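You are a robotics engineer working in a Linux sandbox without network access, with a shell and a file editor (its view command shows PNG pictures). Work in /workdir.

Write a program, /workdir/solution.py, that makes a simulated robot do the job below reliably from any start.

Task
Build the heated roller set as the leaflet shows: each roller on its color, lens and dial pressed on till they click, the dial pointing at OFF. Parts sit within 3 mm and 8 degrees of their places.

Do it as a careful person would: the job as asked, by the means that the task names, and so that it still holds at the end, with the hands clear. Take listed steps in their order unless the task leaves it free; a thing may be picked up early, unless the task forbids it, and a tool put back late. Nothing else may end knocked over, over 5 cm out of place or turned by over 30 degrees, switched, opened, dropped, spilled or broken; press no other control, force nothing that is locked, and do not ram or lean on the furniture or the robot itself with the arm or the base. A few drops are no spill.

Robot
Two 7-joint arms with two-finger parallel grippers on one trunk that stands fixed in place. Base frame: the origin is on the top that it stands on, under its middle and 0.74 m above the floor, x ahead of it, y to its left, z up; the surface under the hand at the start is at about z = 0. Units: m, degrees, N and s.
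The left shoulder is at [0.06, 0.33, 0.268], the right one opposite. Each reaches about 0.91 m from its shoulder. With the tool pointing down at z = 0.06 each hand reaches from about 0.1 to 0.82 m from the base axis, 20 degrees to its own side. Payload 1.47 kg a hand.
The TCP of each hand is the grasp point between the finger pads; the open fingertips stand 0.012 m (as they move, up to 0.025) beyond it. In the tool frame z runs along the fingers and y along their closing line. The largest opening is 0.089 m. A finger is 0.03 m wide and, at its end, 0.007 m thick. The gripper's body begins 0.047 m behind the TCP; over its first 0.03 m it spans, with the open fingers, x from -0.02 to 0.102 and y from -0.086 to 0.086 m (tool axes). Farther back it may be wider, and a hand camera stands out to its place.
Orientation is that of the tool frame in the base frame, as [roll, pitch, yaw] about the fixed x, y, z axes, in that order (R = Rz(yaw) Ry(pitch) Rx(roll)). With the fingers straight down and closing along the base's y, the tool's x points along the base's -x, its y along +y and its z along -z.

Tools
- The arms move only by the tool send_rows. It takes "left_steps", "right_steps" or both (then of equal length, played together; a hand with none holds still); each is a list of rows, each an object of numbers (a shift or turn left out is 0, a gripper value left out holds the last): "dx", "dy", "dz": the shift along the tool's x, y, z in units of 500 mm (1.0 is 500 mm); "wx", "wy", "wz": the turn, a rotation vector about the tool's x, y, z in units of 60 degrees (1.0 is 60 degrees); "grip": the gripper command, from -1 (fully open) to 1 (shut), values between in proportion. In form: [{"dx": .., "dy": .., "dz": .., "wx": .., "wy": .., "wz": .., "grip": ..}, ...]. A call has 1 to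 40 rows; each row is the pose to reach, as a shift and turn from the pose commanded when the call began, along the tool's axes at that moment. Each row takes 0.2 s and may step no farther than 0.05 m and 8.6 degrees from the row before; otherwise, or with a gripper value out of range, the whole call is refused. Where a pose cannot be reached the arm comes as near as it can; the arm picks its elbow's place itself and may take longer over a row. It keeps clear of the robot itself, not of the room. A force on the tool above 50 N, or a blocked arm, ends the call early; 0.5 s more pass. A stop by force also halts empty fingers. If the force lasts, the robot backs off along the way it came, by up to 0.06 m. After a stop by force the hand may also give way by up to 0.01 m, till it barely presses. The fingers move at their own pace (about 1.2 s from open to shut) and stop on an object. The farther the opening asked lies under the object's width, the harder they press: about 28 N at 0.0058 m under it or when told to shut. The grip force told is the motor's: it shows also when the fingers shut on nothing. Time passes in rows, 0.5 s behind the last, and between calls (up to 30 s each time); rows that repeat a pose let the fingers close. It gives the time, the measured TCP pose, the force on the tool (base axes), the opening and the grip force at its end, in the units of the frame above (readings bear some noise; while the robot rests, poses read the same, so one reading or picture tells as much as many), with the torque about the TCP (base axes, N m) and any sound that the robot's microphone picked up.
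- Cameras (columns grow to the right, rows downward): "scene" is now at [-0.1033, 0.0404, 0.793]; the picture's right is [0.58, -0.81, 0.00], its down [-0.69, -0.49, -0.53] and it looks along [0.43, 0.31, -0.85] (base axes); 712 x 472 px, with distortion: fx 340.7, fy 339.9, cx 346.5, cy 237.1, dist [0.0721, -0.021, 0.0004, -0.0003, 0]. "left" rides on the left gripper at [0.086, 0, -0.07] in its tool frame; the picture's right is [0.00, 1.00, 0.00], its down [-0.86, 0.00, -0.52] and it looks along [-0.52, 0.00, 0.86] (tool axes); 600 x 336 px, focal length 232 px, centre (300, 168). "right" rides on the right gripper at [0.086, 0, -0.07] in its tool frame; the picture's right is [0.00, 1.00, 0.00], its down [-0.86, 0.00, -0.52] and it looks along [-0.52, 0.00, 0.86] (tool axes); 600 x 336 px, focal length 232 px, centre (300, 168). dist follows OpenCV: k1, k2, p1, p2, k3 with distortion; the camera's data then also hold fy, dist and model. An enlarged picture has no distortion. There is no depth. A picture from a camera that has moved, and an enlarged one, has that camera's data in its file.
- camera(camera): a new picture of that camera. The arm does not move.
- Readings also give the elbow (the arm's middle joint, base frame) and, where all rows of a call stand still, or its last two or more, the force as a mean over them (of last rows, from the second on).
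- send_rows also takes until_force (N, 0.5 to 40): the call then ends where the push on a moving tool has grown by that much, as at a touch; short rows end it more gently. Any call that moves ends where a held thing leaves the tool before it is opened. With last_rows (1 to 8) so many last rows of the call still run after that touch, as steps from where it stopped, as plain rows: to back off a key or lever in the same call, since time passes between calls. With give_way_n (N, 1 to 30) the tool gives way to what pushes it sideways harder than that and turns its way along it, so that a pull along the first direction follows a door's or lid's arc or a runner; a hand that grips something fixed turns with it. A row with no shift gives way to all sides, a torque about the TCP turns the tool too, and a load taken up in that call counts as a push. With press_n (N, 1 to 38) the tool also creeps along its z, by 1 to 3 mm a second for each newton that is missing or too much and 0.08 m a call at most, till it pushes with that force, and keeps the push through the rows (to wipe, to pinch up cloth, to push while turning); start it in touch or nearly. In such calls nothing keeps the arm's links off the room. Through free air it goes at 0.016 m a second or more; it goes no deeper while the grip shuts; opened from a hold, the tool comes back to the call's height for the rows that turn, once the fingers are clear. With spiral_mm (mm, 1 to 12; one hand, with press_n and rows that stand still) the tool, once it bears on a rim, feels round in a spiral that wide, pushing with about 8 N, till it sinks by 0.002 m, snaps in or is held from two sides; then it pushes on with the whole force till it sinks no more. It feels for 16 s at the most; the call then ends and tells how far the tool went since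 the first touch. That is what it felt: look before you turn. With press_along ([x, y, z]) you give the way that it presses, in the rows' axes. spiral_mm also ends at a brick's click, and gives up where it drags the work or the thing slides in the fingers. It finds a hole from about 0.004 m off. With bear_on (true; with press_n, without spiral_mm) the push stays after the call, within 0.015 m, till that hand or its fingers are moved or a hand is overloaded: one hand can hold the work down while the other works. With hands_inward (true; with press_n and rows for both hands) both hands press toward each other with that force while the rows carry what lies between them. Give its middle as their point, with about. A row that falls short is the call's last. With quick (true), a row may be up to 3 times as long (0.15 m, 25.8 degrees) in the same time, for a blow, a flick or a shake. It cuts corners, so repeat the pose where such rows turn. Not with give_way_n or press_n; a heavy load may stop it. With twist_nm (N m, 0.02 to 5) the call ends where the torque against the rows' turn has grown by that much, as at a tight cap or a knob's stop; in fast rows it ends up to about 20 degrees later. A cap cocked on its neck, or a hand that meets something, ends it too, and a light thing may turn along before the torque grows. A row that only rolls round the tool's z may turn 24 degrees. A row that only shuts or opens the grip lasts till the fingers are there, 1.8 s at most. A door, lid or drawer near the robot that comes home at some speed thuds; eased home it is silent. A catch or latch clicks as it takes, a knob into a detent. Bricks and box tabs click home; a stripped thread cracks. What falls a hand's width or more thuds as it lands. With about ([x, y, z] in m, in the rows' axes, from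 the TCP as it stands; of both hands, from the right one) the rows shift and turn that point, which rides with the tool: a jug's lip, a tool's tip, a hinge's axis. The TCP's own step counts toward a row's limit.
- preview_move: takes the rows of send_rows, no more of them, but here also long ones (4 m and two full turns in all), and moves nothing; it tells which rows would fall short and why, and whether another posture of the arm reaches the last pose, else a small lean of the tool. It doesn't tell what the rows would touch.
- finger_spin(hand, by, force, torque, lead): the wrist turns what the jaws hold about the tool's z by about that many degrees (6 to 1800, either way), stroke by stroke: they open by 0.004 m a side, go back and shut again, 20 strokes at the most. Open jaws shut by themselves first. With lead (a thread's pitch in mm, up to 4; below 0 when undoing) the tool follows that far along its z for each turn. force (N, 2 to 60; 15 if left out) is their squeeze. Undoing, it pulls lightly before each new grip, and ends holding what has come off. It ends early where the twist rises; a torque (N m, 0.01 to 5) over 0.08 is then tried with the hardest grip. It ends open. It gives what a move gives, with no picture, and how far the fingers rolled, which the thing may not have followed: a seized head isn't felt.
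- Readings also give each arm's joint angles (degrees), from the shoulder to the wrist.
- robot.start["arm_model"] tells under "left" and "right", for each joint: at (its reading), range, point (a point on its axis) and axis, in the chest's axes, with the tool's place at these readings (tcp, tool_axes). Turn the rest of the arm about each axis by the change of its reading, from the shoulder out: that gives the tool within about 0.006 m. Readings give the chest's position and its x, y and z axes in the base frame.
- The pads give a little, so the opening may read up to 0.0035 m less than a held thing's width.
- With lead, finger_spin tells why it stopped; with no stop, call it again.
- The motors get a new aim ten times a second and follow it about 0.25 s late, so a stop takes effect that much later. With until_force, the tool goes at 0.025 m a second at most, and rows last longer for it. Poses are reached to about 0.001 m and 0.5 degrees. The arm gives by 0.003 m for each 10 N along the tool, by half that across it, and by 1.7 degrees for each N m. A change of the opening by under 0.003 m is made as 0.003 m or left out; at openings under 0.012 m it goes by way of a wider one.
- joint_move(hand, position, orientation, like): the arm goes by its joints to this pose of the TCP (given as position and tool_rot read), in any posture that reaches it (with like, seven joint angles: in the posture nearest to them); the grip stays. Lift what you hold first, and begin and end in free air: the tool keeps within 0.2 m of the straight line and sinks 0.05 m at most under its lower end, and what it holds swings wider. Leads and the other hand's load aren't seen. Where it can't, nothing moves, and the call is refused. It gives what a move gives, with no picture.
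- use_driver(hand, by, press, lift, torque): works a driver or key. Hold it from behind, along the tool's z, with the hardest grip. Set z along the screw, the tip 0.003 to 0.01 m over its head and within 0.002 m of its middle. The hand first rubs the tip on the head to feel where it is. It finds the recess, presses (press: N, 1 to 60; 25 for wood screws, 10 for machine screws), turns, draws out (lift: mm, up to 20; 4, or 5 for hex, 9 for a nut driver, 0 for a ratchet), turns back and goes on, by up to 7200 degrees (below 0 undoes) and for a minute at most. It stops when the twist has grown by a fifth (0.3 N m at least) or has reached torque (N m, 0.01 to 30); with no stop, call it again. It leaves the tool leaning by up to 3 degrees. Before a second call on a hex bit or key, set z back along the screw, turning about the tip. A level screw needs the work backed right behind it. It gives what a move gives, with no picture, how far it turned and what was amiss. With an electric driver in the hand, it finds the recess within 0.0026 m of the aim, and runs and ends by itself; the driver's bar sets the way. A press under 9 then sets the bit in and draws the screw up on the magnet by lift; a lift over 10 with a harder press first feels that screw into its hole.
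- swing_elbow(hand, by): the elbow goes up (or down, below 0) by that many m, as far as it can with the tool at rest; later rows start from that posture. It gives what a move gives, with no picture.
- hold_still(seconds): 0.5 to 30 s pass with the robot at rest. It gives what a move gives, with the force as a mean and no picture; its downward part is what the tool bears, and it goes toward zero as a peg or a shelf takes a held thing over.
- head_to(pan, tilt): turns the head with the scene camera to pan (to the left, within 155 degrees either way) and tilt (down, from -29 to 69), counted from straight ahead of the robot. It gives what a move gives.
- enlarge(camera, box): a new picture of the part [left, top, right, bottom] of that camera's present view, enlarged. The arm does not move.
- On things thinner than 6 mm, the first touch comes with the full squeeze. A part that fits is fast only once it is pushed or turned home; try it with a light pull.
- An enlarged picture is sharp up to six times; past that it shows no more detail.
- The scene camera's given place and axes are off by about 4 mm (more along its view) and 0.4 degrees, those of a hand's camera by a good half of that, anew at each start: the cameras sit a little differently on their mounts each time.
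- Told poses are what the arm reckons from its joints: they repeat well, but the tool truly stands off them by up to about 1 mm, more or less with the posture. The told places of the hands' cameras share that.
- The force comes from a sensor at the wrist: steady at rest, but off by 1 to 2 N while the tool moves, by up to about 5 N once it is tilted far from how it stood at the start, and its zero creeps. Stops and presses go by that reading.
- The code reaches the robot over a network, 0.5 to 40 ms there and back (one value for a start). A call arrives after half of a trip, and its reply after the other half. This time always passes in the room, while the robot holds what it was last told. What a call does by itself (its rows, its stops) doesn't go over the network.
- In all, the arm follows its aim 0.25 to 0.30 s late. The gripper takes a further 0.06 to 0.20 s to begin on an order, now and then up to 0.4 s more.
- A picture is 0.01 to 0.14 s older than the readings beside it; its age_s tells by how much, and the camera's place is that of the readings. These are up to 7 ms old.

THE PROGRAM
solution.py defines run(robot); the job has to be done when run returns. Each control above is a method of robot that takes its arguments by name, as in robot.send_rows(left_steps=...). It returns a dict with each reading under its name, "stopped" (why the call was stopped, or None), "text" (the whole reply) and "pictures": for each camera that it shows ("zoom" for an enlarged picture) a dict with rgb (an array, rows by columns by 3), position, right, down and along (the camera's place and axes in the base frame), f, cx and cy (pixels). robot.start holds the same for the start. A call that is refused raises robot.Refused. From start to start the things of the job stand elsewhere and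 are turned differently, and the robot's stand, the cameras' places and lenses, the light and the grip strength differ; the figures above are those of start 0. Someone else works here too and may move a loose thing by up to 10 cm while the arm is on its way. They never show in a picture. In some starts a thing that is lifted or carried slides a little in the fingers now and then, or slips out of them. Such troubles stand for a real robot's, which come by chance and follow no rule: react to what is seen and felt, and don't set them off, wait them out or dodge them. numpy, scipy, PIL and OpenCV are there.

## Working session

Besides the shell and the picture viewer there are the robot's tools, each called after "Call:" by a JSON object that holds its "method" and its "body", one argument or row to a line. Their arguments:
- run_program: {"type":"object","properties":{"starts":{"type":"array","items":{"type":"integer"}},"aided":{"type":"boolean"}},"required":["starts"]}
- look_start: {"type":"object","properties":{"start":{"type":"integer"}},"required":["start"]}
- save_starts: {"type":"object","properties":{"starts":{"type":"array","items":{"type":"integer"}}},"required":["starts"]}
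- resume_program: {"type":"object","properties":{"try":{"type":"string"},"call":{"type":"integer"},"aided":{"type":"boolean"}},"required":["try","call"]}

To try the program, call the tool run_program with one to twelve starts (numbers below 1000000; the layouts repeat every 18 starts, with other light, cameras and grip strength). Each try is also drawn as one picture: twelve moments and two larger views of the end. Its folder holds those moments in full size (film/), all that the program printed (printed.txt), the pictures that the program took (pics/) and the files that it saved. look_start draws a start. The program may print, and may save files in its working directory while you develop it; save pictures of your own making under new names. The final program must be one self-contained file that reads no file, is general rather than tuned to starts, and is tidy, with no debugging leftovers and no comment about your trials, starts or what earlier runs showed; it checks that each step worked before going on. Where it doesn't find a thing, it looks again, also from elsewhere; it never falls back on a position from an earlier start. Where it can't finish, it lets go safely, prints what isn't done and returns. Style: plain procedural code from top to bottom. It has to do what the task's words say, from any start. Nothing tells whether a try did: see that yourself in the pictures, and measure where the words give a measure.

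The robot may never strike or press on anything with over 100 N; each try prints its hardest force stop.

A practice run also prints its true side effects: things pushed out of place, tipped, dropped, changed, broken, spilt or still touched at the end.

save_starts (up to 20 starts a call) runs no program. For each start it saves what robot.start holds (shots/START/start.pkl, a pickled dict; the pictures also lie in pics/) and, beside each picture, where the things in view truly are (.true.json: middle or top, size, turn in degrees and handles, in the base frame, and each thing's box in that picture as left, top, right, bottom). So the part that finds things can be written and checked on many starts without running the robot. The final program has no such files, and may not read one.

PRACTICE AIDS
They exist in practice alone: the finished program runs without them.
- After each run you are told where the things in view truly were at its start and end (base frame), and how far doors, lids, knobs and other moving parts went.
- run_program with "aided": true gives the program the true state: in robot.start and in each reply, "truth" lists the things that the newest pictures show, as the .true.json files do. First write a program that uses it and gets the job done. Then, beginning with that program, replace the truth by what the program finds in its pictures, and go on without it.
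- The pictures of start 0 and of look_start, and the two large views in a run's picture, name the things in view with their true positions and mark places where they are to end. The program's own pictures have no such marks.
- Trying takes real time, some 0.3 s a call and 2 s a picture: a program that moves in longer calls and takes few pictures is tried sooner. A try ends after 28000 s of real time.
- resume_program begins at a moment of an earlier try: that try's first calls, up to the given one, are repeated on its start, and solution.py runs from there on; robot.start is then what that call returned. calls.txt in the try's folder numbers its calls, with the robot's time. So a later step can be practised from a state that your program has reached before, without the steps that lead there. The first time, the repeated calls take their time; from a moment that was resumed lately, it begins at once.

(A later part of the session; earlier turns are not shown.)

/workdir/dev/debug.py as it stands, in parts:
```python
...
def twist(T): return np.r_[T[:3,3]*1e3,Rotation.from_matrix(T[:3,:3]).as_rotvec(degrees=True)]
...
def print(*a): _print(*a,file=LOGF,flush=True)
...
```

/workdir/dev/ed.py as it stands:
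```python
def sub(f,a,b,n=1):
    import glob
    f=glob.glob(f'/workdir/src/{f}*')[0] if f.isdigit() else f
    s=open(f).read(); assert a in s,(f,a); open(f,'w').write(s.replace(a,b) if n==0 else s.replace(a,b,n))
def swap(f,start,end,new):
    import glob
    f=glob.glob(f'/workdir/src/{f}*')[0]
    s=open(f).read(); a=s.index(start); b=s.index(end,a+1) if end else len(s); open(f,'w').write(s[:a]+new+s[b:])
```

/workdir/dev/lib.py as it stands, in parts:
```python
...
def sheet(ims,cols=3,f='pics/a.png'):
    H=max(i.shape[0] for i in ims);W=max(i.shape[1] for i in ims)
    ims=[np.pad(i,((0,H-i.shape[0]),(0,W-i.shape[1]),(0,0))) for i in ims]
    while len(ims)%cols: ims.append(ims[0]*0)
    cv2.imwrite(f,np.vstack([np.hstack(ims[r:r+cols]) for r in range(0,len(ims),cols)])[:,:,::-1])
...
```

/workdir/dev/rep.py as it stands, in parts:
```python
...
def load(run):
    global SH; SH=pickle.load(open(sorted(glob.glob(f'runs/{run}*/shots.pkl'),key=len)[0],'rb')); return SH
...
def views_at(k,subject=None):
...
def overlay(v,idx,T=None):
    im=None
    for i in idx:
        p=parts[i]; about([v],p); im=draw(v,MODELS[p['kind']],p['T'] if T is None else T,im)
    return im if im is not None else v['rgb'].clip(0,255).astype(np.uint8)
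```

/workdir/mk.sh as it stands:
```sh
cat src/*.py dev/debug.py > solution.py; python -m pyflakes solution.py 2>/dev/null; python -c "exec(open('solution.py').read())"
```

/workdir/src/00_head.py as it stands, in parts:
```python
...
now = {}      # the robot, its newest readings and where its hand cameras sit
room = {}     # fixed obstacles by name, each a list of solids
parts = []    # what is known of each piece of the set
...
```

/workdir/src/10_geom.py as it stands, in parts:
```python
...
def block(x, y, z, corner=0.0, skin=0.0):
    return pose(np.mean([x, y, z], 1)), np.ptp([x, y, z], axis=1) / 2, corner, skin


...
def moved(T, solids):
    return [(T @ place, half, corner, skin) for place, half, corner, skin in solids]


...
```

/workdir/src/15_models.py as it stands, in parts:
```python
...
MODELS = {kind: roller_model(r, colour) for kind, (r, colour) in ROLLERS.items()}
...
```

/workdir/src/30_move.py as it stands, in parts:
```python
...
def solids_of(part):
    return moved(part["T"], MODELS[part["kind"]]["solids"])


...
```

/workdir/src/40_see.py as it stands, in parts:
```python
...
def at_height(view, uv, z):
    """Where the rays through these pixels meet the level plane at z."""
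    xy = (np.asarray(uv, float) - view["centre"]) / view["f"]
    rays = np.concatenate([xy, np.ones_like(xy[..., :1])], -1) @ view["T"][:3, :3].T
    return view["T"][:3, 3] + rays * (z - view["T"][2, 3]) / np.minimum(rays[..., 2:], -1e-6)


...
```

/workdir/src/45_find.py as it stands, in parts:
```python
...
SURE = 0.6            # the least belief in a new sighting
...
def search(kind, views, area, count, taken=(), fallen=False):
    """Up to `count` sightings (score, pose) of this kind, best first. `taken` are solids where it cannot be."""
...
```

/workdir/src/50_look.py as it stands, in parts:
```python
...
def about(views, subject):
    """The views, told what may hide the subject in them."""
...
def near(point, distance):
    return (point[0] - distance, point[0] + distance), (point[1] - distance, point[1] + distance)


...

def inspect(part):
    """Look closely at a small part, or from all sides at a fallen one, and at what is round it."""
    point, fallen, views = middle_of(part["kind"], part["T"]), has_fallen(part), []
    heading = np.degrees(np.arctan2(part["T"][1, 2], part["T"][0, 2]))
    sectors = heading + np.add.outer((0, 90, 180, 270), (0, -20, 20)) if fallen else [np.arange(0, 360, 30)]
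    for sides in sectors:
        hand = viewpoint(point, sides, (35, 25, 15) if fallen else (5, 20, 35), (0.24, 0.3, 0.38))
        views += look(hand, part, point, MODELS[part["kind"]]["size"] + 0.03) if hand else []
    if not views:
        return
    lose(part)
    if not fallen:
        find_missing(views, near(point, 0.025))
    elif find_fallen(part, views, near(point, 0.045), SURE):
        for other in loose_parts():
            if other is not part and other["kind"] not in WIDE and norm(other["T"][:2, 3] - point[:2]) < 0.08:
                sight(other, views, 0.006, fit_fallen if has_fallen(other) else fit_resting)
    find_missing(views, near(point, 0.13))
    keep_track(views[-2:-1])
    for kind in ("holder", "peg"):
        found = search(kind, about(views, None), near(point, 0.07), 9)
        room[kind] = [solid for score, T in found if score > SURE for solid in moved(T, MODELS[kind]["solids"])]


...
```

```bash
cd /workdir && export OMP_NUM_THREADS=1 OPENBLAS_NUM_THREADS=1 && cat > /tmp/e.py <<'E'
exec(open('dev/ed.py').read())
sub('50','''    for kind in ("holder", "peg"):
        found = search(kind, about(views, None), near(point, 0.07), 9)
        room[kind] = [solid for score, T in found if score > SURE for solid in moved(T, MODELS[kind]["solids"])]
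''','''    find_fixtures(about(views, None), near(point, 0.07))
''')
sub('50','''def inspect(part):''','''def find_fixtures(views, area):
    """Set the mat's pegs and its lens holder in this area as obstacles."""
    off_mat = moved(now["mat"], [block(x, y, (0, 0.02)) for x, y in (
        ((-1, -0.34), (-1, 1)), ((0.34, 1), (-1, 1)), ((-1, 1), (-1, -0.14)), ((-1, 1), (0.14, 1)))])
    taken = off_mat + (solids_of(parts[0])[:1] if parts[0]["T"] is not None else [])
    for kind, count in (("holder", 1), ("peg", 9)):
        found = search(kind, views, area, count, taken)
        room[kind] = [solid for score, T in found if score > SURE for solid in moved(T, MODELS[kind]["solids"])]


def inspect(part):''')
E
python /tmp/e.py; cat > dev/t48.py <<'E'
exec(open('dev/rep.py').read())
for run in sorted(glob.glob('runs/036_*')):
    load(run[5:])
    for k in range(len(SH)-1):
        s=SH[k]
        if s['shot']['f']<240 and SH[k+1]['shot']['f']>240 and not any(p['hand'] for p in s['parts']) and 0.2<s['T'][2,3]<0.4 and s['parts'][11]['seated'] and not s['parts'][13]['seated']:
            v=views_at(k); pt=at_height(v[1],np.array([300,168.]),0.008)
            find_fixtures(v,near(pt,0.07)); M=inv(now['mat'])
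            print(run,k,pt.round(3),[(M@x[0])[:2,3].round(3) for x in room['holder']],[(M@x[0])[:2,3].round(3) for x in room['peg']])
E
python dev/t48.py
```

```text
runs/036_start12 79 [0.076 0.015 0.008] [array([ 0.314, -0.108])] [array([ 0.325, -0.113])]
runs/036_start12 82 [0.08  0.014 0.008] [array([ 0.315, -0.107])] []
runs/036_start12 93 [0.434 0.021 0.008] [] []
runs/036_start12 99 [ 0.405 -0.027  0.008] [] [array([0.315, 0.108]), array([0.253, 0.108])]
runs/036_start12 109 [0.25  0.212 0.008] [] []
runs/036_start12 111 [0.234 0.212 0.008] [] []
runs/036_start12 113 [ 0.08  -0.068  0.008] [array([ 0.315, -0.108])] []
runs/036_start12 123 [0.475 0.019 0.008] [] []
runs/036_start12 141 [0.267 0.276 0.008] [] []
runs/036_start15 85 [0.153 0.088 0.008] [] []
runs/036_start15 95 [0.307 0.211 0.008] [] []
runs/036_start15 97 [0.325 0.217 0.008] [] []
runs/036_start15 99 [ 0.149 -0.01   0.008] [] []
runs/036_start15 117 [0.321 0.276 0.008] [] []
runs/036_start17 76 [0.059 0.152 0.008] [] []
runs/036_start17 78 [0.058 0.151 0.008] [] []
runs/036_start17 86 [0.303 0.204 0.008] [] []
runs/036_start17 88 [0.294 0.202 0.008] [] []
runs/036_start17 90 [0.082 0.04  0.008] [] []
runs/036_start17 100 [0.536 0.078 0.008] [] []
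runs/036_start17 118 [0.319 0.266 0.008] [] []
runs/036_start4 76 [0.104 0.141 0.008] [] []
runs/036_start4 86 [0.297 0.202 0.008] [] []
runs/036_start4 88 [0.319 0.212 0.008] [] []
runs/036_start4 90 [ 0.132 -0.034  0.008] [] []
runs/036_start4 108 [0.311 0.262 0.008] [] []
runs/036_start8 78 [ 0.128 -0.105  0.008] [array([ 0.315, -0.109])] [array([ 0.191, -0.109])]
runs/036_start8 88 [0.238 0.062 0.008] [] []
runs/036_start8 90 [0.223 0.065 0.008] [] []
runs/036_start8 92 [ 0.243 -0.204  0.008] [array([ 0.315, -0.109])] [array([ 0.315, -0.036])]
runs/036_start8 110 [0.221 0.128 0.008] [] []
runs/036_start9 76 [0.058 0.061 0.008] [] []
runs/036_start9 86 [0.438 0.016 0.008] [] []
runs/036_start9 96 [0.209 0.202 0.008] [] []
runs/036_start9 98 [0.187 0.201 0.008] [] [array([ 0.149, -0.075])]
runs/036_start9 100 [0.122 0.099 0.008] [] [array([ 0.189, -0.108])]
runs/036_start9 110 [0.455 0.018 0.008] [] []
runs/036_start9 128 [0.193 0.284 0.008] [] []
```

```bash
cd /workdir && sh mk.sh
```

```text
(no output)
```

Call:
{"method": "run_program", "body": {
  "starts": [36,37,38,39,41,42,43,46,47,49,50,52]
}}

```text
start 36: the program ran to its end; ended at 689 s after 568 calls; force stops 0; side effects: none; picture: runs/037_start36/film.png
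truly, at the start (base frame, m): roller heater middle [0.383, 0.262, 0.05], turned -90.0 degrees; roller deck middle [0.139, 0.467, 0.017], turned -176.0 degrees; large roller middle [0.381, -0.015, 0.031], turned -90.0 degrees; large roller middle [0.565, 0.073, 0.031], turned -96.0 degrees; medium roller middle [0.309, -0.015, 0.031], turned -90.0 degrees; small roller middle [0.453, 0.109, 0.031], turned -90.0 degrees; small roller middle [0.309, 0.047, 0.031], turned -90.0 degrees; small roller middle [0.381, 0.109, 0.031], turned -90.0 degrees; small roller middle [0.266, 0.205, 0.031], turned -64.0 degrees; medium roller middle [0.329, 0.108, 0.031], turned 94.0 degrees; large roller middle [0.475, 0.051, 0.031], turned -87.0 degrees; large roller middle [0.42, 0.036, 0.031], turned -89.0 degrees; pin tub middle [0.21, 0.246, 0.018], turned 66.0 degrees; roller cover middle [0.407, 0.513, 0.05], turned -92.0 degrees; heat dial middle [0.247, 0.092, 0.009], turned 108.0 degrees; lamp lens middle [0.215, -0.006, 0.007], turned 56.0 degrees
truly, at the end (base frame, m): roller heater middle [0.388, 0.26, 0.05], turned -91.0 degrees; roller deck middle [0.413, 0.259, 0.061], turned 89.0 degrees; large roller middle [0.384, 0.18, 0.083], turned -76.0 degrees; large roller middle [0.442, 0.339, 0.083], turned -97.0 degrees; medium roller middle [0.441, 0.259, 0.083], turned 14.0 degrees; small roller middle [0.44, 0.219, 0.083], turned -61.0 degrees; small roller middle [0.387, 0.34, 0.083], turned -121.0 degrees; small roller middle [0.439, 0.179, 0.083], turned -61.0 degrees; small roller middle [0.386, 0.3, 0.083], turned 10.0 degrees; medium roller middle [0.385, 0.26, 0.083], turned 136.0 degrees; large roller middle [0.384, 0.22, 0.083], turned -44.0 degrees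; large roller middle [0.442, 0.299, 0.083], turned -60.0 degrees; pin tub middle [0.331, 0.337, 0.05], turned -10.0 degrees; roller cover middle [0.414, 0.258, 0.092], turned -91.0 degrees; heat dial middle [0.327, 0.191, 0.051], turned -90.0 degrees; lamp lens middle [0.329, 0.261, 0.045], turned 169.0 degrees
things round the deck are not as they were
things round the deck are not as they were
    [258] REFUSED joint_move [-19.6   -8.82  38.76 112.91  21.49  59.28  75.83] [-42.6  15.8  99.1 132.2 -19.7  52.1  54.5] it found no way there; nothing moved
The roller set is built.
    [689] cpu 56.9876 pictures 135
real 1261

start 37: the program ran to its end; ended at 736 s after 611 calls; force stops 0; side effects: none; picture: runs/037_start37/film.png
truly, at the start (base frame, m): roller heater middle [0.294, 0.325, 0.05], turned -87.0 degrees; roller deck middle [0.055, 0.512, 0.013], turned -164.0 degrees; large roller middle [0.307, 0.017, 0.031], turned -91.0 degrees; large roller middle [0.528, 0.119, 0.031], turned -71.0 degrees; medium roller middle [0.259, 0.035, 0.031], turned -90.0 degrees; small roller middle [0.518, 0.192, 0.031], turned -163.0 degrees; small roller middle [0.378, 0.163, 0.031], turned 77.0 degrees; small roller middle [0.331, 0.159, 0.031], turned -90.0 degrees; small roller middle [0.161, 0.269, 0.031], turned -168.0 degrees; medium roller middle [0.259, 0.159, 0.031], turned -90.0 degrees; large roller middle [0.472, 0.117, 0.031], turned -88.0 degrees; large roller middle [0.354, 0.099, 0.031], turned -57.0 degrees; pin tub middle [0.039, 0.183, 0.018], turned 51.0 degrees; roller cover middle [0.369, 0.581, 0.05], turned -92.0 degrees; heat dial middle [0.117, 0.183, 0.009], turned -115.0 degrees; lamp lens middle [0.149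, 0.003, 0.007], turned 96.0 degrees
truly, at the end (base frame, m): roller heater middle [0.294, 0.325, 0.05], turned -87.0 degrees; roller deck middle [0.319, 0.326, 0.061], turned 93.0 degrees; large roller middle [0.293, 0.285, 0.083], turned -14.0 degrees; large roller middle [0.345, 0.368, 0.083], turned -23.0 degrees; medium roller middle [0.29, 0.325, 0.083], turned -58.0 degrees; small roller middle [0.287, 0.405, 0.083], turned -175.0 degrees; small roller middle [0.349, 0.288, 0.083], turned 125.0 degrees; small roller middle [0.351, 0.248, 0.083], turned -72.0 degrees; small roller middle [0.289, 0.365, 0.083], turned 164.0 degrees; medium roller middle [0.347, 0.328, 0.083], turned -57.0 degrees; large roller middle [0.342, 0.407, 0.083], turned -25.0 degrees; large roller middle [0.295, 0.245, 0.083], turned -69.0 degrees; pin tub middle [0.23, 0.397, 0.05], turned -127.0 degrees; roller cover middle [0.319, 0.325, 0.092], turned -87.0 degrees; heat dial middle [0.239, 0.252, 0.051], turned -87.0 degrees; lamp lens middle [0.235, 0.322, 0.045], turned 108.0 degrees
the fingers did not close on the dial as they should
    [497] REFUSED joint_move [ 146.37   98.4  -115.31  166.86   69.65  124.52  124.  ] [ 132.5  112.5 -111.3  168.2   61.6  127.1  131.4] it found no way there; nothing m
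    [497] REFUSED joint_move [ 140.49   90.39 -137.96  153.05   54.56   95.41  133.87] [ 132.5  112.5 -111.3  168.2   61.6  127.1  131.4] it found no way there; nothing m
    [497] REFUSED joint_move [ 161.89   78.59 -113.95  155.67   69.71  115.87  152.34] [ 132.5  112.5 -111.3  168.2   61.6  127.1  131.4] it found no way there; nothing m
    [497] REFUSED joint_move [ 135.49   87.72 -123.32  168.02   66.79  127.07  146.96] [ 132.5  112.5 -111.3  168.2   61.6  127.1  131.4] it found no way there; nothing m
    [497] REFUSED joint_move [ 147.55   84.58 -123.65  154.87   37.68  140.57  132.46] [ 132.5  112.5 -111.3  168.2   61.6  127.1  131.4] it found no way there; nothing m
The roller set is built.
    [736] cpu 80.6035 pictures 146
real 1279

start 38: the program ran to its end; ended at 630 s after 531 calls; force stops 0; side effects: none; picture: runs/037_start38/film.png
truly, at the start (base frame, m): roller heater middle [0.385, 0.173, 0.05], turned -87.0 degrees; roller deck middle [0.203, 0.467, 0.018], turned -14.0 degrees; large roller middle [0.381, -0.115, 0.031], turned -90.0 degrees; large roller middle [0.453, -0.115, 0.031], turned -90.0 degrees; medium roller middle [0.185, -0.115, 0.031], turned 12.0 degrees; small roller middle [0.415, 0.018, 0.031], turned 159.0 degrees; small roller middle [0.309, -0.053, 0.031], turned -90.0 degrees; small roller middle [0.365, 0.023, 0.031], turned -2.0 degrees; small roller middle [0.112, 0.064, 0.031], turned -101.0 degrees; medium roller middle [0.309, 0.009, 0.031], turned -90.0 degrees; large roller middle [0.472, -0.014, 0.031], turned -87.0 degrees; large roller middle [0.358, -0.06, 0.031], turned -101.0 degrees; pin tub middle [0.212, 0.09, 0.018], turned 66.0 degrees; roller cover middle [0.403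, 0.426, 0.05], turned -85.0 degrees; heat dial middle [0.093, -0.071, 0.009], turned -70.0 degrees; lamp lens middle [0.196, -0.169, 0.007], turned -170.0 degrees
truly, at the end (base frame, m): roller heater middle [0.385, 0.172, 0.05], turned -87.0 degrees; roller deck middle [0.409, 0.173, 0.061], turned -87.0 degrees; large roller middle [0.383, 0.132, 0.083], turned -87.0 degrees; large roller middle [0.386, 0.093, 0.083], turned -57.0 degrees; medium roller middle [0.382, 0.172, 0.083], turned 90.0 degrees; small roller middle [0.44, 0.135, 0.083], turned 176.0 degrees; small roller middle [0.38, 0.212, 0.083], turned -103.0 degrees; small roller middle [0.378, 0.252, 0.083], turned -14.0 degrees; small roller middle [0.442, 0.096, 0.083], turned -114.0 degrees; medium roller middle [0.438, 0.176, 0.083], turned -147.0 degrees; large roller middle [0.434, 0.255, 0.083], turned -39.0 degrees; large roller middle [0.436, 0.214, 0.083], turned -9.0 degrees; pin tub middle [0.323, 0.245, 0.05], turned 42.0 degrees; roller cover middle [0.409, 0.173, 0.092], turned -87.0 degrees; heat dial middle [0.329, 0.1, 0.051], turned -88.0 degrees; lamp lens middle [0.326, 0.17, 0.045], turned -102.0 degrees
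things round the pin tub are not as they were
The roller set is built.
    [630] cpu 50.8126 pictures 124
real 1098

start 39: the program ran to its end; ended at 776 s after 627 calls; force stops 0; side effects: none; picture: runs/037_start39/film.png
truly, at the start (base frame, m): roller heater middle [0.388, 0.186, 0.05], turned -92.0 degrees; roller deck middle [0.259, 0.433, 0.02], turned -94.0 degrees; large roller middle [0.246, -0.022, 0.031], turned -81.0 degrees; large roller middle [0.409, -0.106, 0.031], turned -80.0 degrees; medium roller middle [0.28, -0.152, 0.031], turned -34.0 degrees; small roller middle [0.46, 0.032, 0.031], turned 32.0 degrees; small roller middle [0.227, 0.055, 0.031], turned -20.0 degrees; small roller middle [0.381, 0.009, 0.031], turned -90.0 degrees; small roller middle [0.152, 0.051, 0.031], turned -111.0 degrees; medium roller middle [0.313, 0.028, 0.031], turned -6.0 degrees; large roller middle [0.481, -0.066, 0.031], turned -101.0 degrees; large roller middle [0.325, -0.092, 0.031], turned -102.0 degrees; pin tub middle [0.199, 0.215, 0.018], turned 13.0 degrees; roller cover middle [0.431, 0.434, 0.05], turned -89.0 degrees; heat dial middle [0.151, -0.003, 0.009], turned 124.0 degrees; lamp lens middle [0.143, -0.152, 0.007], turned 172.0 degrees
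truly, at the end (base frame, m): roller heater middle [0.388, 0.186, 0.05], turned -92.0 degrees; roller deck middle [0.413, 0.186, 0.061], turned -91.0 degrees; large roller middle [0.443, 0.264, 0.083], turned -53.0 degrees; large roller middle [0.384, 0.146, 0.083], turned -51.0 degrees; medium roller middle [0.441, 0.185, 0.083], turned -17.0 degrees; small roller middle [0.44, 0.145, 0.083], turned 14.0 degrees; small roller middle [0.386, 0.226, 0.083], turned -7.0 degrees; small roller middle [0.439, 0.104, 0.083], turned -77.0 degrees; small roller middle [0.388, 0.266, 0.083], turned -79.0 degrees; medium roller middle [0.385, 0.186, 0.083], turned 52.0 degrees; large roller middle [0.383, 0.107, 0.083], turned -15.0 degrees; large roller middle [0.443, 0.224, 0.083], turned -88.0 degrees; pin tub middle [0.331, 0.263, 0.05], turned -1.0 degrees; roller cover middle [0.413, 0.186, 0.092], turned -92.0 degrees; heat dial middle [0.327, 0.118, 0.051], turned -91.0 degrees; lamp lens middle [0.329, 0.188, 0.045], turned -111.0 degrees
the large roller is no longer between the fingers
    [312] moved dial [150.69  -4.35   0.02]
things round the large roller are not as they were
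    [321] moved lens [ 133.81 -150.81    7.06]
The roller set is built.
    [776] cpu 108.744 pictures 160
real 1316

start 41: the program ran to its end; ended at 679 s after 573 calls; force stops 0; side effects: none; picture: runs/037_start41/film.png
truly, at the start (base frame, m): roller heater middle [0.367, 0.27, 0.05], turned -89.0 degrees; roller deck middle [0.17, 0.511, 0.017], turned -113.0 degrees; large roller middle [0.367, -0.034, 0.031], turned -99.0 degrees; large roller middle [0.548, -0.009, 0.031], turned -94.0 degrees; medium roller middle [0.309, -0.016, 0.031], turned -90.0 degrees; small roller middle [0.453, 0.109, 0.031], turned -90.0 degrees; small roller middle [0.248, 0.092, 0.031], turned 123.0 degrees; small roller middle [0.381, 0.109, 0.031], turned -90.0 degrees; small roller middle [0.066, 0.116, 0.031], turned -86.0 degrees; medium roller middle [0.206, 0.163, 0.031], turned -110.0 degrees; large roller middle [0.45, 0.007, 0.031], turned -96.0 degrees; large roller middle [0.33, 0.035, 0.031], turned -88.0 degrees; pin tub middle [0.176, 0.271, 0.018], turned 55.0 degrees; roller cover middle [0.427, 0.52, 0.05], turned -95.0 degrees; heat dial middle [0.084, 0.056, 0.009], turned 21.0 degrees; lamp lens middle [0.121, 0.005, 0.007], turned 10.0 degrees
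truly, at the end (base frame, m): roller heater middle [0.367, 0.269, 0.05], turned -89.0 degrees; roller deck middle [0.391, 0.27, 0.061], turned -89.0 degrees; large roller middle [0.365, 0.229, 0.083], turned -83.0 degrees; large roller middle [0.419, 0.31, 0.083], turned 13.0 degrees; medium roller middle [0.42, 0.27, 0.083], turned -74.0 degrees; small roller middle [0.421, 0.23, 0.083], turned 16.0 degrees; small roller middle [0.362, 0.349, 0.083], turned 155.0 degrees; small roller middle [0.421, 0.191, 0.083], turned -120.0 degrees; small roller middle [0.363, 0.309, 0.083], turned -25.0 degrees; medium roller middle [0.364, 0.269, 0.083], turned -94.0 degrees; large roller middle [0.418, 0.35, 0.083], turned -65.0 degrees; large roller middle [0.366, 0.189, 0.083], turned -41.0 degrees; pin tub middle [0.306, 0.343, 0.05], turned -94.0 degrees; roller cover middle [0.392, 0.27, 0.092], turned -89.0 degrees; heat dial middle [0.309, 0.198, 0.051], turned -87.0 degrees; lamp lens middle [0.307, 0.268, 0.045], turned 75.0 degrees
the dial is not seen to point at OFF
    [619] REFUSED joint_move [ 62.84  29.92   7.17  79.58 -11.14  37.04 -91.4 ] [67.3 49.7  3.5 60.1 21.6 88.4 51.2] it found no way there; nothing moved
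The roller set is built.
    [679] cpu 68.0234 pictures 140
real 1221

start 42: the program ran to its end; ended at 677 s after 559 calls; force stops 0; side effects: none; picture: runs/037_start42/film.png
truly, at the start (base frame, m): roller heater middle [0.402, 0.271, 0.05], turned -83.0 degrees; roller deck middle [0.187, 0.518, 0.018], turned 160.0 degrees; large roller middle [0.382, -0.015, 0.031], turned -83.0 degrees; large roller middle [0.529, 0.025, 0.031], turned -85.0 degrees; medium roller middle [0.3, 0.002, 0.031], turned -13.0 degrees; small roller middle [0.479, 0.114, 0.031], turned -177.0 degrees; small roller middle [0.309, 0.046, 0.031], turned -90.0 degrees; small roller middle [0.398, 0.112, 0.031], turned -3.0 degrees; small roller middle [0.231, 0.124, 0.031], turned -112.0 degrees; medium roller middle [0.328, 0.101, 0.031], turned -156.0 degrees; large roller middle [0.473, 0.066, 0.031], turned 76.0 degrees; large roller middle [0.381, 0.046, 0.031], turned -90.0 degrees; pin tub middle [0.14, 0.236, 0.018], turned -107.0 degrees; roller cover middle [0.463, 0.527, 0.05], turned -87.0 degrees; heat dial middle [0.251, 0.076, 0.009], turned -104.0 degrees; lamp lens middle [0.208, -0.071, 0.007], turned 41.0 degrees
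truly, at the end (base frame, m): roller heater middle [0.399, 0.27, 0.05], turned -82.0 degrees; roller deck middle [0.424, 0.274, 0.061], turned 98.0 degrees; large roller middle [0.446, 0.317, 0.083], turned -46.0 degrees; large roller middle [0.407, 0.191, 0.083], turned -46.0 degrees; medium roller middle [0.397, 0.27, 0.083], turned 10.0 degrees; small roller middle [0.457, 0.238, 0.083], turned -170.0 degrees; small roller middle [0.391, 0.31, 0.083], turned -52.0 degrees; small roller middle [0.462, 0.199, 0.083], turned 18.0 degrees; small roller middle [0.385, 0.349, 0.083], turned -45.0 degrees; medium roller middle [0.452, 0.278, 0.083], turned -163.0 degrees; large roller middle [0.402, 0.231, 0.083], turned 128.0 degrees; large roller middle [0.441, 0.356, 0.083], turned -38.0 degrees; pin tub middle [0.331, 0.336, 0.05], turned 50.0 degrees; roller cover middle [0.422, 0.275, 0.092], turned -82.0 degrees; heat dial middle [0.35, 0.193, 0.051], turned -82.0 degrees; lamp lens middle [0.34, 0.262, 0.045], turned -111.0 degrees
things round the deck are not as they were
the left arm found no free way
The roller set is built.
    [677] cpu 56.8973 pictures 130
real 1244

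start 43: the program ran to its end; ended at 642 s after 529 calls; force stops 0; side effects: none; picture: runs/037_start43/film.png
truly, at the start (base frame, m): roller heater middle [0.366, 0.228, 0.05], turned -90.0 degrees; roller deck middle [0.248, 0.481, 0.02], turned 98.0 degrees; large roller middle [0.36, -0.082, 0.031], turned -82.0 degrees; large roller middle [0.489, -0.075, 0.031], turned -96.0 degrees; medium roller middle [0.233, -0.029, 0.031], turned 55.0 degrees; small roller middle [0.467, 0.067, 0.031], turned -11.0 degrees; small roller middle [0.303, 0.016, 0.031], turned -117.0 degrees; small roller middle [0.381, 0.059, 0.031], turned -90.0 degrees; small roller middle [0.237, 0.059, 0.031], turned -90.0 degrees; medium roller middle [0.309, 0.059, 0.031], turned -90.0 degrees; large roller middle [0.433, 0.007, 0.031], turned -88.0 degrees; large roller middle [0.36, 0.013, 0.031], turned 100.0 degrees; pin tub middle [0.18, 0.267, 0.018], turned 2.0 degrees; roller cover middle [0.416, 0.477, 0.05], turned -95.0 degrees; heat dial middle [0.11, 0.098, 0.009], turned -82.0 degrees; lamp lens middle [0.283, -0.109, 0.007], turned 110.0 degrees
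truly, at the end (base frame, m): roller heater middle [0.365, 0.228, 0.05], turned -90.0 degrees; roller deck middle [0.39, 0.228, 0.061], turned 90.0 degrees; large roller middle [0.363, 0.189, 0.083], turned -22.0 degrees; large roller middle [0.363, 0.148, 0.083], turned -51.0 degrees; medium roller middle [0.363, 0.229, 0.083], turned 85.0 degrees; small roller middle [0.419, 0.189, 0.083], turned 18.0 degrees; small roller middle [0.362, 0.308, 0.083], turned -87.0 degrees; small roller middle [0.419, 0.148, 0.083], turned -120.0 degrees; small roller middle [0.363, 0.269, 0.083], turned -45.0 degrees; medium roller middle [0.418, 0.229, 0.083], turned -61.0 degrees; large roller middle [0.419, 0.269, 0.083], turned -74.0 degrees; large roller middle [0.419, 0.308, 0.083], turned -170.0 degrees; pin tub middle [0.306, 0.303, 0.05], turned 166.0 degrees; roller cover middle [0.391, 0.229, 0.092], turned -90.0 degrees; heat dial middle [0.307, 0.158, 0.051], turned -90.0 degrees; lamp lens middle [0.306, 0.228, 0.045], turned -103.0 degrees
    [100] REFUSED joint_move [-23.91 -17.32  27.34 120.14 -31.95  49.48 -80.63] [-42.8  15.9  92.1 129.9 -20.3  52.9 -87.6] it found no way there; nothing moved
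the dial has turned in the fingers
The roller set is built.
    [642] cpu 51.1915 pictures 124
real 1149

start 46: the program ran to its end; ended at 610 s after 520 calls; force stops 0; side effects: none; picture: runs/037_start46/film.png
truly, at the start (base frame, m): roller heater middle [0.344, 0.227, 0.05], turned -92.0 degrees; large roller middle [0.417, -0.08, 0.031], turned -114.0 degrees; large roller middle [0.565, 0.013, 0.031], turned -155.0 degrees; medium roller middle [0.36, 0.012, 0.031], turned 28.0 degrees; small roller middle [0.453, 0.059, 0.031], turned -90.0 degrees; small roller middle [0.309, -0.004, 0.031], turned -90.0 degrees; small roller middle [0.381, 0.059, 0.031], turned -90.0 degrees; small roller middle [0.177, 0.141, 0.031], turned -31.0 degrees; medium roller middle [0.309, 0.059, 0.031], turned -90.0 degrees; large roller middle [0.497, 0.001, 0.031], turned -108.0 degrees; large roller middle [0.262, -0.012, 0.031], turned -91.0 degrees; pin tub middle [0.14, 0.262, 0.018], turned -38.0 degrees; roller cover middle [0.417, 0.482, 0.05], turned -90.0 degrees; heat dial middle [0.167, 0.026, 0.009], turned -80.0 degrees; lamp lens middle [0.086, -0.1, 0.007], turned -85.0 degrees; roller set leaflet middle [0.655, 0.307, 0.133], turned -93.0 degrees
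truly, at the end (base frame, m): roller heater middle [0.344, 0.227, 0.05], turned -92.0 degrees; roller deck middle [0.369, 0.227, 0.061], turned -92.0 degrees; large roller middle [0.338, 0.147, 0.083], turned -56.0 degrees; large roller middle [0.399, 0.266, 0.083], turned -97.0 degrees; medium roller middle [0.341, 0.228, 0.083], turned 86.0 degrees; small roller middle [0.396, 0.186, 0.083], turned -77.0 degrees; small roller middle [0.394, 0.146, 0.083], turned -106.0 degrees; small roller middle [0.342, 0.268, 0.083], turned -31.0 degrees; small roller middle [0.344, 0.307, 0.083], turned -18.0 degrees; medium roller middle [0.397, 0.226, 0.083], turned -32.0 degrees; large roller middle [0.34, 0.187, 0.083], turned -125.0 degrees; large roller middle [0.399, 0.305, 0.083], turned -17.0 degrees; pin tub middle [0.288, 0.304, 0.05], turned 94.0 degrees; roller cover middle [0.37, 0.226, 0.092], turned -92.0 degrees; heat dial middle [0.282, 0.16, 0.051], turned -93.0 degrees; lamp lens middle [0.285, 0.23, 0.045], turned -123.0 degrees
The roller set is built.
    [610] cpu 50.7897 pictures 122
real 1064

start 47: the program ran to its end; ended at 499 s after 439 calls; force stops 0; side effects: none; picture: runs/037_start47/film.png
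truly, at the start (base frame, m): roller heater middle [0.36, 0.181, 0.05], turned -86.0 degrees; roller deck middle [0.27, 0.433, 0.02], turned -90.0 degrees; large roller middle [0.407, -0.122, 0.031], turned -88.0 degrees; large roller middle [0.641, -0.038, 0.031], turned 110.0 degrees; medium roller middle [0.309, -0.115, 0.031], turned -90.0 degrees; small roller middle [0.526, 0.045, 0.031], turned -68.0 degrees; small roller middle [0.309, -0.053, 0.031], turned -90.0 degrees; small roller middle [0.429, -0.009, 0.031], turned -133.0 degrees; small roller middle [0.092, 0.056, 0.031], turned 41.0 degrees; medium roller middle [0.309, 0.009, 0.031], turned -90.0 degrees; large roller middle [0.473, -0.065, 0.031], turned -96.0 degrees; large roller middle [0.356, -0.055, 0.031], turned -83.0 degrees; pin tub middle [0.135, 0.137, 0.018], turned -177.0 degrees; roller cover middle [0.417, 0.433, 0.05], turned -90.0 degrees; heat dial middle [0.174, -0.067, 0.009], turned 160.0 degrees; lamp lens middle [0.239, -0.142, 0.007], turned 43.0 degrees
truly, at the end (base frame, m): roller heater middle [0.36, 0.181, 0.05], turned -86.0 degrees; roller deck middle [0.385, 0.183, 0.061], turned -86.0 degrees; large roller middle [0.361, 0.141, 0.083], turned -84.0 degrees; large roller middle [0.41, 0.225, 0.083], turned 174.0 degrees; medium roller middle [0.357, 0.181, 0.083], turned -56.0 degrees; small roller middle [0.416, 0.146, 0.083], turned -78.0 degrees; small roller middle [0.354, 0.221, 0.083], turned -71.0 degrees; small roller middle [0.419, 0.106, 0.083], turned -143.0 degrees; medium roller middle [0.414, 0.186, 0.083], turned -56.0 degrees; large roller middle [0.363, 0.101, 0.083], turned -46.0 degrees; large roller middle [0.407, 0.265, 0.083], turned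 -18.0 degrees; pin tub middle [0.135, 0.137, 0.018], turned -177.0 degrees; roller cover middle [0.417, 0.433, 0.05], turned -90.0 degrees; heat dial middle [0.307, 0.107, 0.051], turned -86.0 degrees; lamp lens middle [0.239, -0.142, 0.007], turned 43.0 degrees; air baffle middle [0.27, -0.215, 0.013], turned -90.0 degrees
neither hand can get at the lens
neither hand can get at the lens
neither hand can get at the lens
neither hand can get at the lens
neither hand can get at the lens
neither hand can get at the lens
neither hand can get at the lens
neither hand can get at the lens
neither hand can get at the lens
neither hand can get at the lens
neither hand can get at the lens
Stopped: the lens could not be seated
Not done: lens, pin tub, cover
    [498] cpu 55.1518 pictures 112
real 875

start 49: the program ran to its end; ended at 679 s after 567 calls; force stops 0; side effects: none; picture: runs/037_start49/film.png
truly, at the start (base frame, m): roller heater middle [0.321, 0.293, 0.05], turned 2.0 degrees; roller deck middle [0.27, 0.532, 0.02], turned -90.0 degrees; large roller middle [0.359, -0.022, 0.031], turned -78.0 degrees; large roller middle [0.454, 0.014, 0.031], turned -92.0 degrees; medium roller middle [0.29, -0.007, 0.031], turned -49.0 degrees; small roller middle [0.335, 0.162, 0.031], turned -27.0 degrees; small roller middle [0.309, 0.046, 0.031], turned -90.0 degrees; small roller middle [0.435, 0.083, 0.031], turned -103.0 degrees; small roller middle [0.156, 0.203, 0.031], turned 29.0 degrees; medium roller middle [0.309, 0.109, 0.031], turned -90.0 degrees; large roller middle [0.529, -0.016, 0.031], turned 138.0 degrees; large roller middle [0.359, 0.054, 0.031], turned -157.0 degrees; roller cover middle [0.405, 0.52, 0.05],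 turned -87.0 degrees; heat dial middle [0.211, 0.095, 0.009], turned -47.0 degrees; lamp lens middle [0.128, 0.078, 0.007], turned -127.0 degrees; roller set leaflet middle [0.586, 0.3, 0.133], turned -90.0 degrees
truly, at the end (base frame, m): roller heater middle [0.321, 0.293, 0.05], turned 2.0 degrees; roller deck middle [0.32, 0.318, 0.061], turned 2.0 degrees; large roller middle [0.28, 0.345, 0.083], turned -75.0 degrees; large roller middle [0.401, 0.293, 0.083], turned -60.0 degrees; medium roller middle [0.319, 0.346, 0.083], turned -92.0 degrees; small roller middle [0.241, 0.287, 0.083], turned -10.0 degrees; small roller middle [0.281, 0.288, 0.083], turned -27.0 degrees; small roller middle [0.358, 0.347, 0.083], turned -11.0 degrees; small roller middle [0.399, 0.349, 0.083], turned 92.0 degrees; medium roller middle [0.321, 0.29, 0.083], turned -58.0 degrees; large roller middle [0.239, 0.343, 0.083], turned -131.0 degrees; large roller middle [0.361, 0.292, 0.083], turned -140.0 degrees; pin tub middle [0.249, 0.231, 0.05], turned -41.0 degrees; roller cover middle [0.324, 0.318, 0.097], turned 2.0 degrees; heat dial middle [0.394, 0.237, 0.051], turned 2.0 degrees; lamp lens middle [0.324, 0.234, 0.045], turned -172.0 degrees
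    [403] REFUSED joint_move [ 114.98   12.85 -106.57  111.77    0.67  109.42  -43.03] [ 30.  -11.5 -17.3 132.1  -2.3  83.9  20.8] it found no way there; nothing moved
    [404] REFUSED joint_move [ 112.26   35.21 -100.39  138.26   19.65  109.1   -33.06] [ 56.    8.7 -21.9 124.1  -0.2  96.7  19.9] it found no way there; nothing moved
    [487] moved heater [321.5  293.79  -0.25]
    [540] REFUSED joint_move [ 13.13 -35.99  60.17 147.27 -41.85  32.19  63.  ] [  3.  -29.5  71.7 145.9  37.2  50.7 136.6] it found no way there; nothing moved
things round the cover are not as they were
The roller set is built.
    [679] cpu 59.3203 pictures 135
real 1200

start 50: the program ran to its end; ended at 770 s after 608 calls; force stops 0; side effects: none; picture: runs/037_start50/film.png
truly, at the start (base frame, m): roller heater middle [0.349, 0.132, 0.05], turned -94.0 degrees; roller deck middle [0.259, 0.383, 0.02], turned 84.0 degrees; large roller middle [0.381, -0.165, 0.031], turned -90.0 degrees; large roller middle [0.542, -0.167, 0.031], turned 112.0 degrees; medium roller middle [0.309, -0.165, 0.031], turned -90.0 degrees; small roller middle [0.453, -0.041, 0.031], turned -90.0 degrees; small roller middle [0.309, -0.103, 0.031], turned -90.0 degrees; small roller middle [0.381, -0.041, 0.031], turned -90.0 degrees; small roller middle [0.083, -0.051, 0.031], turned 56.0 degrees; medium roller middle [0.196, 0.018, 0.031], turned -40.0 degrees; large roller middle [0.511, -0.01, 0.031], turned -79.0 degrees; large roller middle [0.477, -0.131, 0.031], turned -85.0 degrees; pin tub middle [0.146, 0.15, 0.018], turned -49.0 degrees; roller cover middle [0.417, 0.383, 0.05], turned -90.0 degrees; heat dial middle [0.171, -0.069, 0.009], turned 100.0 degrees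; lamp lens middle [0.187, -0.193, 0.007], turned 86.0 degrees
truly, at the end (base frame, m): roller heater middle [0.351, 0.132, 0.05], turned -94.0 degrees; roller deck middle [0.376, 0.13, 0.061], turned 86.0 degrees; large roller middle [0.346, 0.092, 0.083], turned -64.0 degrees; large roller middle [0.407, 0.167, 0.083], turned 108.0 degrees; medium roller middle [0.348, 0.132, 0.083], turned -64.0 degrees; small roller middle [0.35, 0.171, 0.083], turned -124.0 degrees; small roller middle [0.398, 0.048, 0.083], turned -64.0 degrees; small roller middle [0.401, 0.089, 0.083], turned -94.0 degrees; small roller middle [0.354, 0.212, 0.083], turned -172.0 degrees; medium roller middle [0.404, 0.129, 0.083], turned -14.0 degrees; large roller middle [0.409, 0.208, 0.083], turned -83.0 degrees; large roller middle [0.343, 0.052, 0.083], turned -27.0 degrees; pin tub middle [0.297, 0.21, 0.05], turned -53.0 degrees; roller cover middle [0.376, 0.129, 0.092], turned -94.0 degrees; heat dial middle [0.287, 0.066, 0.051], turned -94.0 degrees; lamp lens middle [0.292, 0.136, 0.045], turned -106.0 degrees
the large roller is no longer between the fingers
    [580] REFUSED joint_move [ -1.96 -28.18  49.79 146.82  25.97  55.26  39.  ] [-21.   63.3  83.   99.4  -8.5  62.3 -61.3] it found no way there; nothing moved
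The roller set is built.
    [770] cpu 93.0508 pictures 150
real 1298

start 52: the program ran to its end; ended at 667 s after 536 calls; force stops 0; side effects: none; picture: runs/037_start52/film.png
truly, at the start (base frame, m): roller heater middle [0.359, 0.286, 0.05], turned -91.0 degrees; roller deck middle [0.22, 0.532, 0.017], turned 151.0 degrees; large roller middle [0.331, -0.005, 0.031], turned 100.0 degrees; large roller middle [0.408, -0.015, 0.031], turned -99.0 degrees; medium roller middle [0.267, -0.028, 0.031], turned -82.0 degrees; small roller middle [0.492, 0.218, 0.031], turned 17.0 degrees; small roller middle [0.203, 0.121, 0.031], turned -178.0 degrees; small roller middle [0.394, 0.119, 0.031], turned 61.0 degrees; small roller middle [0.08, 0.185, 0.031], turned -70.0 degrees; medium roller middle [0.302, 0.089, 0.031], turned 147.0 degrees; large roller middle [0.434, 0.069, 0.031], turned -89.0 degrees; large roller middle [0.381, 0.046, 0.031], turned -90.0 degrees; roller cover middle [0.417, 0.532, 0.05], turned -90.0 degrees; heat dial middle [0.135, 0.145, 0.009], turned -61.0 degrees; lamp lens middle [0.219, -0.15, 0.007], turned -156.0 degrees; face plate middle [0.405, -0.127, 0.011], turned -90.0 degrees
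truly, at the end (base frame, m): roller heater middle [0.359, 0.286, 0.05], turned -91.0 degrees; roller deck middle [0.384, 0.285, 0.061], turned 89.0 degrees; large roller middle [0.356, 0.246, 0.083], turned -156.0 degrees; large roller middle [0.414, 0.365, 0.083], turned -55.0 degrees; medium roller middle [0.412, 0.285, 0.083], turned -8.0 degrees; small roller middle [0.357, 0.325, 0.083], turned -28.0 degrees; small roller middle [0.357, 0.365, 0.083], turned -105.0 degrees; small roller middle [0.411, 0.205, 0.083], turned 90.0 degrees; small roller middle [0.411, 0.244, 0.083], turned 123.0 degrees; medium roller middle [0.356, 0.286, 0.083], turned 161.0 degrees; large roller middle [0.413, 0.325, 0.083], turned -44.0 degrees; large roller middle [0.355, 0.205, 0.083], turned -61.0 degrees; pin tub middle [0.301, 0.362, 0.05], turned 59.0 degrees; roller cover middle [0.385, 0.284, 0.092], turned -91.0 degrees; heat dial middle [0.299, 0.217, 0.051], turned -91.0 degrees; lamp lens middle [0.3, 0.287, 0.045], turned -92.0 degrees
    [175] REFUSED joint_move [ 12.4  -11.07  20.05 133.18  14.83  48.69 -82.4 ] [-69.1  12.8  91.5 122.3 -19.5  63.  -61.9] it found no way there; nothing moved
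The roller set is built.
    [667] cpu 50.6608 pictures 122
real 1153
```

```bash
cd /workdir; tail -32 runs/037_start49/log.txt | cut -c1-200; grep -n -B3 -A6 "moved heater" runs/037_start49/log.txt | cut -c1-200;  export OMP_NUM_THREADS=1 OPENBLAS_NUM_THREADS=1; cat > dev/t48.py <<'E'
exec(open('dev/rep.py').read())
load('037_start49'); ims=[]
for k in range(len(SH)-4,len(SH)):
    v=views_at(k); ims.append(cv2.resize(overlay(v[0],[0,15]),None,fx=1.5,fy=1.5)); print(k,SH[k]['now']['t'],twist(parts[0]['T']),twist(parts[15]['T']))
sheet(ims,2)
E
python dev/t48.py; for r in runs/036* runs/037*; do echo $r $(grep -E "check cover" $r/log.txt | cut -c1-120); done
```

```text
    [606] sight pin tub [ 0.36 -0.07 -0.2   0.01  0.01 -0.12] 0.7705 0.9328
    [610] closed 0.0327 0.033 [-0.2, 0.0, 1.0]
    [618] held pin tub [-0.5   0.22 -0.13  0.07  0.37  0.  ] 0.7213
    [618] heater [ 0.28 -0.07 -0.    0.01 -0.01  0.  ] 0.8582
    [620] held pin tub [ 0.33  0.06  0.16  0.05 -0.06  0.  ] 0.8323
    [620] heater [-0.02 -0.5   0.79  0.08  0.14  0.03] 0.8993
    [627] STOP stopped in row 6 (left hand): touch
    [628] lowered -0.0004 [-0.1, -0.3, 0.2] [0.07, -0.01, -0.04]
    [632] heater [ 0.1   0.08 -0.06 -0.   -0.01 -0.13] 0.8217
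    [632] check pin tub [-0.05  0.25 -0.05 -0.   -0.01 -0.09] 0.575 0.9177
    [632] plan cover left 0 148 [ 32. -22. -57. 134. -21.  61. -99.] [ -0.    -0.   107.96   0.   180.     0.  ]
    [637] sight cover [-0.73  3.17 -0.04  0.    0.02  0.56] 0.6863 0.9372
    [639] sight cover [-0.89 -2.09  0.12 -0.    0.01 -1.75] 0.2708 0.1872
    [639] found cover 0.8286 [416.42 547.04  -0.15   0.01   0.02  91.95]
    [639] unfit 0.0275 0.3854
things round the cover are not as they were
    [640] plan cover left 0 163 [  34.  -18.  -62.  130.  -18.   60. -105.] [ -0.    -0.   107.96   0.   180.     0.  ]
    [643] sight cover [-0.01 -1.11 -0.08 -0.    0.03  0.09] 0.6863 0.9412
    [645] sight cover [ 0.25  0.22 -0.58  0.07  0.02 -0.34] 0.589 0.9312
    [649] closed 0.0141 0.0136 [-0.2, -0.1, 0.1]
    [659] held cover [-0.91  0.14 -1.4   0.04 -0.3   0.1 ] 0.7704
    [659] heater [ 4.36 -0.54 -0.11  0.05 -0.02  0.25] 0.4677
    [662] held cover [-0.15  0.01 -0.13  0.02  0.01 -0.09] 0.763
    [665] held cover [-0.04  0.04  0.02  0.02  0.04  0.  ] 0.7333
    [669] STOP stopped in row 9 (left hand): touch
    [670] lowered 0.0085 [0.2, 0.1, -1.3] [-0.04, 0.06, -0.01]
    [674] STOP stopped in row 8 (left hand): it sank and bears again, or is held from two sides
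    [674] press 10 {'spiral_mm': 5} 0.1537 False [-0.4, -0.2, -1.5] [-0.01, -0.11, -0.05]
    [679] heater [-4.71  0.78 -0.01 -0.   -0.   -0.13] 0.4615
    [679] check cover [ 2.42 -0.82  0.06  0.   -0.02 -0.33] 0.6863 0.897
The roller set is built.
    [679] cpu 59.3203 pictures 135
155-    [484] heater [-0.02  0.23  0.31  0.07 -0.08 -0.07] 0.9174
156-    [484] check dial [ 0.21  0.18 -0.15 -0.05  0.03 -0.68] 0.7866 0.8991
157-    [487] found lens 0.8715 [122.26  70.4    6.99 -41.09  83.03  41.09]
158:    [487] moved heater [321.5  293.79  -0.25]
159-    [487] found heater [248.39 290.35   0.05  -0.01  -0.     2.66] 0.3103
160-    [492] found heater [322.01 293.84  -0.01  -0.01   0.01   2.41] 0.8603
161-    [492] plan lens left 400 626 [ 69. -36.   3. 168.   3.  47. 123.] [-18.16   0.    24.2  127.28  -0.   127.28]
162-    [500] sight lens [ 0.    0.02 -0.1  -1.04 -0.01  0.  ] 0.7921 0.9367
163-    [502] sight lens [ 0.15  0.02 -0.08  0.23 -0.03 -0.  ] 0.7938 0.9052
164-    [507] closed 0.0141 0.014 [-0.1, 0.2, 0.4]
131 659.3 [321.423 293.332  -0.101   0.046   0.053   2.383] [ 313.402  478.135  132.287   -0.389    0.169 -177.499]
132 662.3 [325.797 292.977  -0.216   0.099   0.037   2.629] [ 324.933  318.574  131.493    0.065    0.428 -177.196]
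133 664.8 [325.797 292.977  -0.216   0.099   0.037   2.629] [ 323.738  316.362   61.36    -0.369   -0.077 -177.783]
134 679.0 [325.797 292.977  -0.216   0.099   0.037   2.629] [ 324.686  317.528   44.392   -2.169   -0.148 -177.869]
runs/036_start12 [731] check cover [ 0.26 0.51 -0.03 0. -0. -0.17] 0.6471 0.9412
runs/036_start15 [702] check cover [ 1.9 0.55 0.04 -0. -0. -0.27] 0.7059 0.9412
runs/036_start17 [657] check cover [ 2.17 1.52 -0.01 0. 0. 0.15] 0.68 0.9412
runs/036_start4 [631] check cover [ 2.81 0.36 -0.04 0. 0.01 -0.13] 0.68 0.9073
runs/036_start8 [639] check cover [-0.05 -0.25 -0.05 0. -0.03 -0.18] 0.74 0.9073
runs/036_start9 [737] check cover [0.75 0.97 0.01 0. 0.01 0.05] 0.717 0.9412
runs/037_start36 [689] check cover [ 1.93 -0.06 -0.02 0. 0.01 0.04] 0.6863 0.9427
runs/037_start37 [736] check cover [ 0.38 0.57 -0.03 0. 0.01 -0.14] 0.6863 0.9427
runs/037_start38 [630] check cover [ 0.4 0.37 -0.03 0. 0.01 0.11] 0.6863 0.9372
runs/037_start39 [776] check cover [ 0.66 0.73 -0. -0. -0. -0.1 ] 0.7083 0.9427
runs/037_start41 [679] check cover [-0.41 0.43 -0.02 0. 0.01 0.37] 0.6939 0.9427
runs/037_start42 [677] check cover [-0.31 -1.01 -0.02 0. 0.01 -0.08] 0.6863 0.9412
runs/037_start43 [642] check cover [ 0.52 0.87 -0. -0. 0.02 -0.1 ] 0.7 0.9427
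runs/037_start46 [610] check cover [ 0.67 0.6 -0.02 0. 0.01 -0.01] 0.6939 0.9073
runs/037_start47
runs/037_start49 [679] check cover [ 2.42 -0.82 0.06 0. -0.02 -0.33] 0.6863 0.897
runs/037_start50 [770] check cover [ 0.51 0.81 -0.02 -0. 0.02 0.09] 0.7 0.9073
runs/037_start52 [667] check cover [ 0.64 0.97 -0.01 0. 0.01 -0.05] 0.68 0.9026
```

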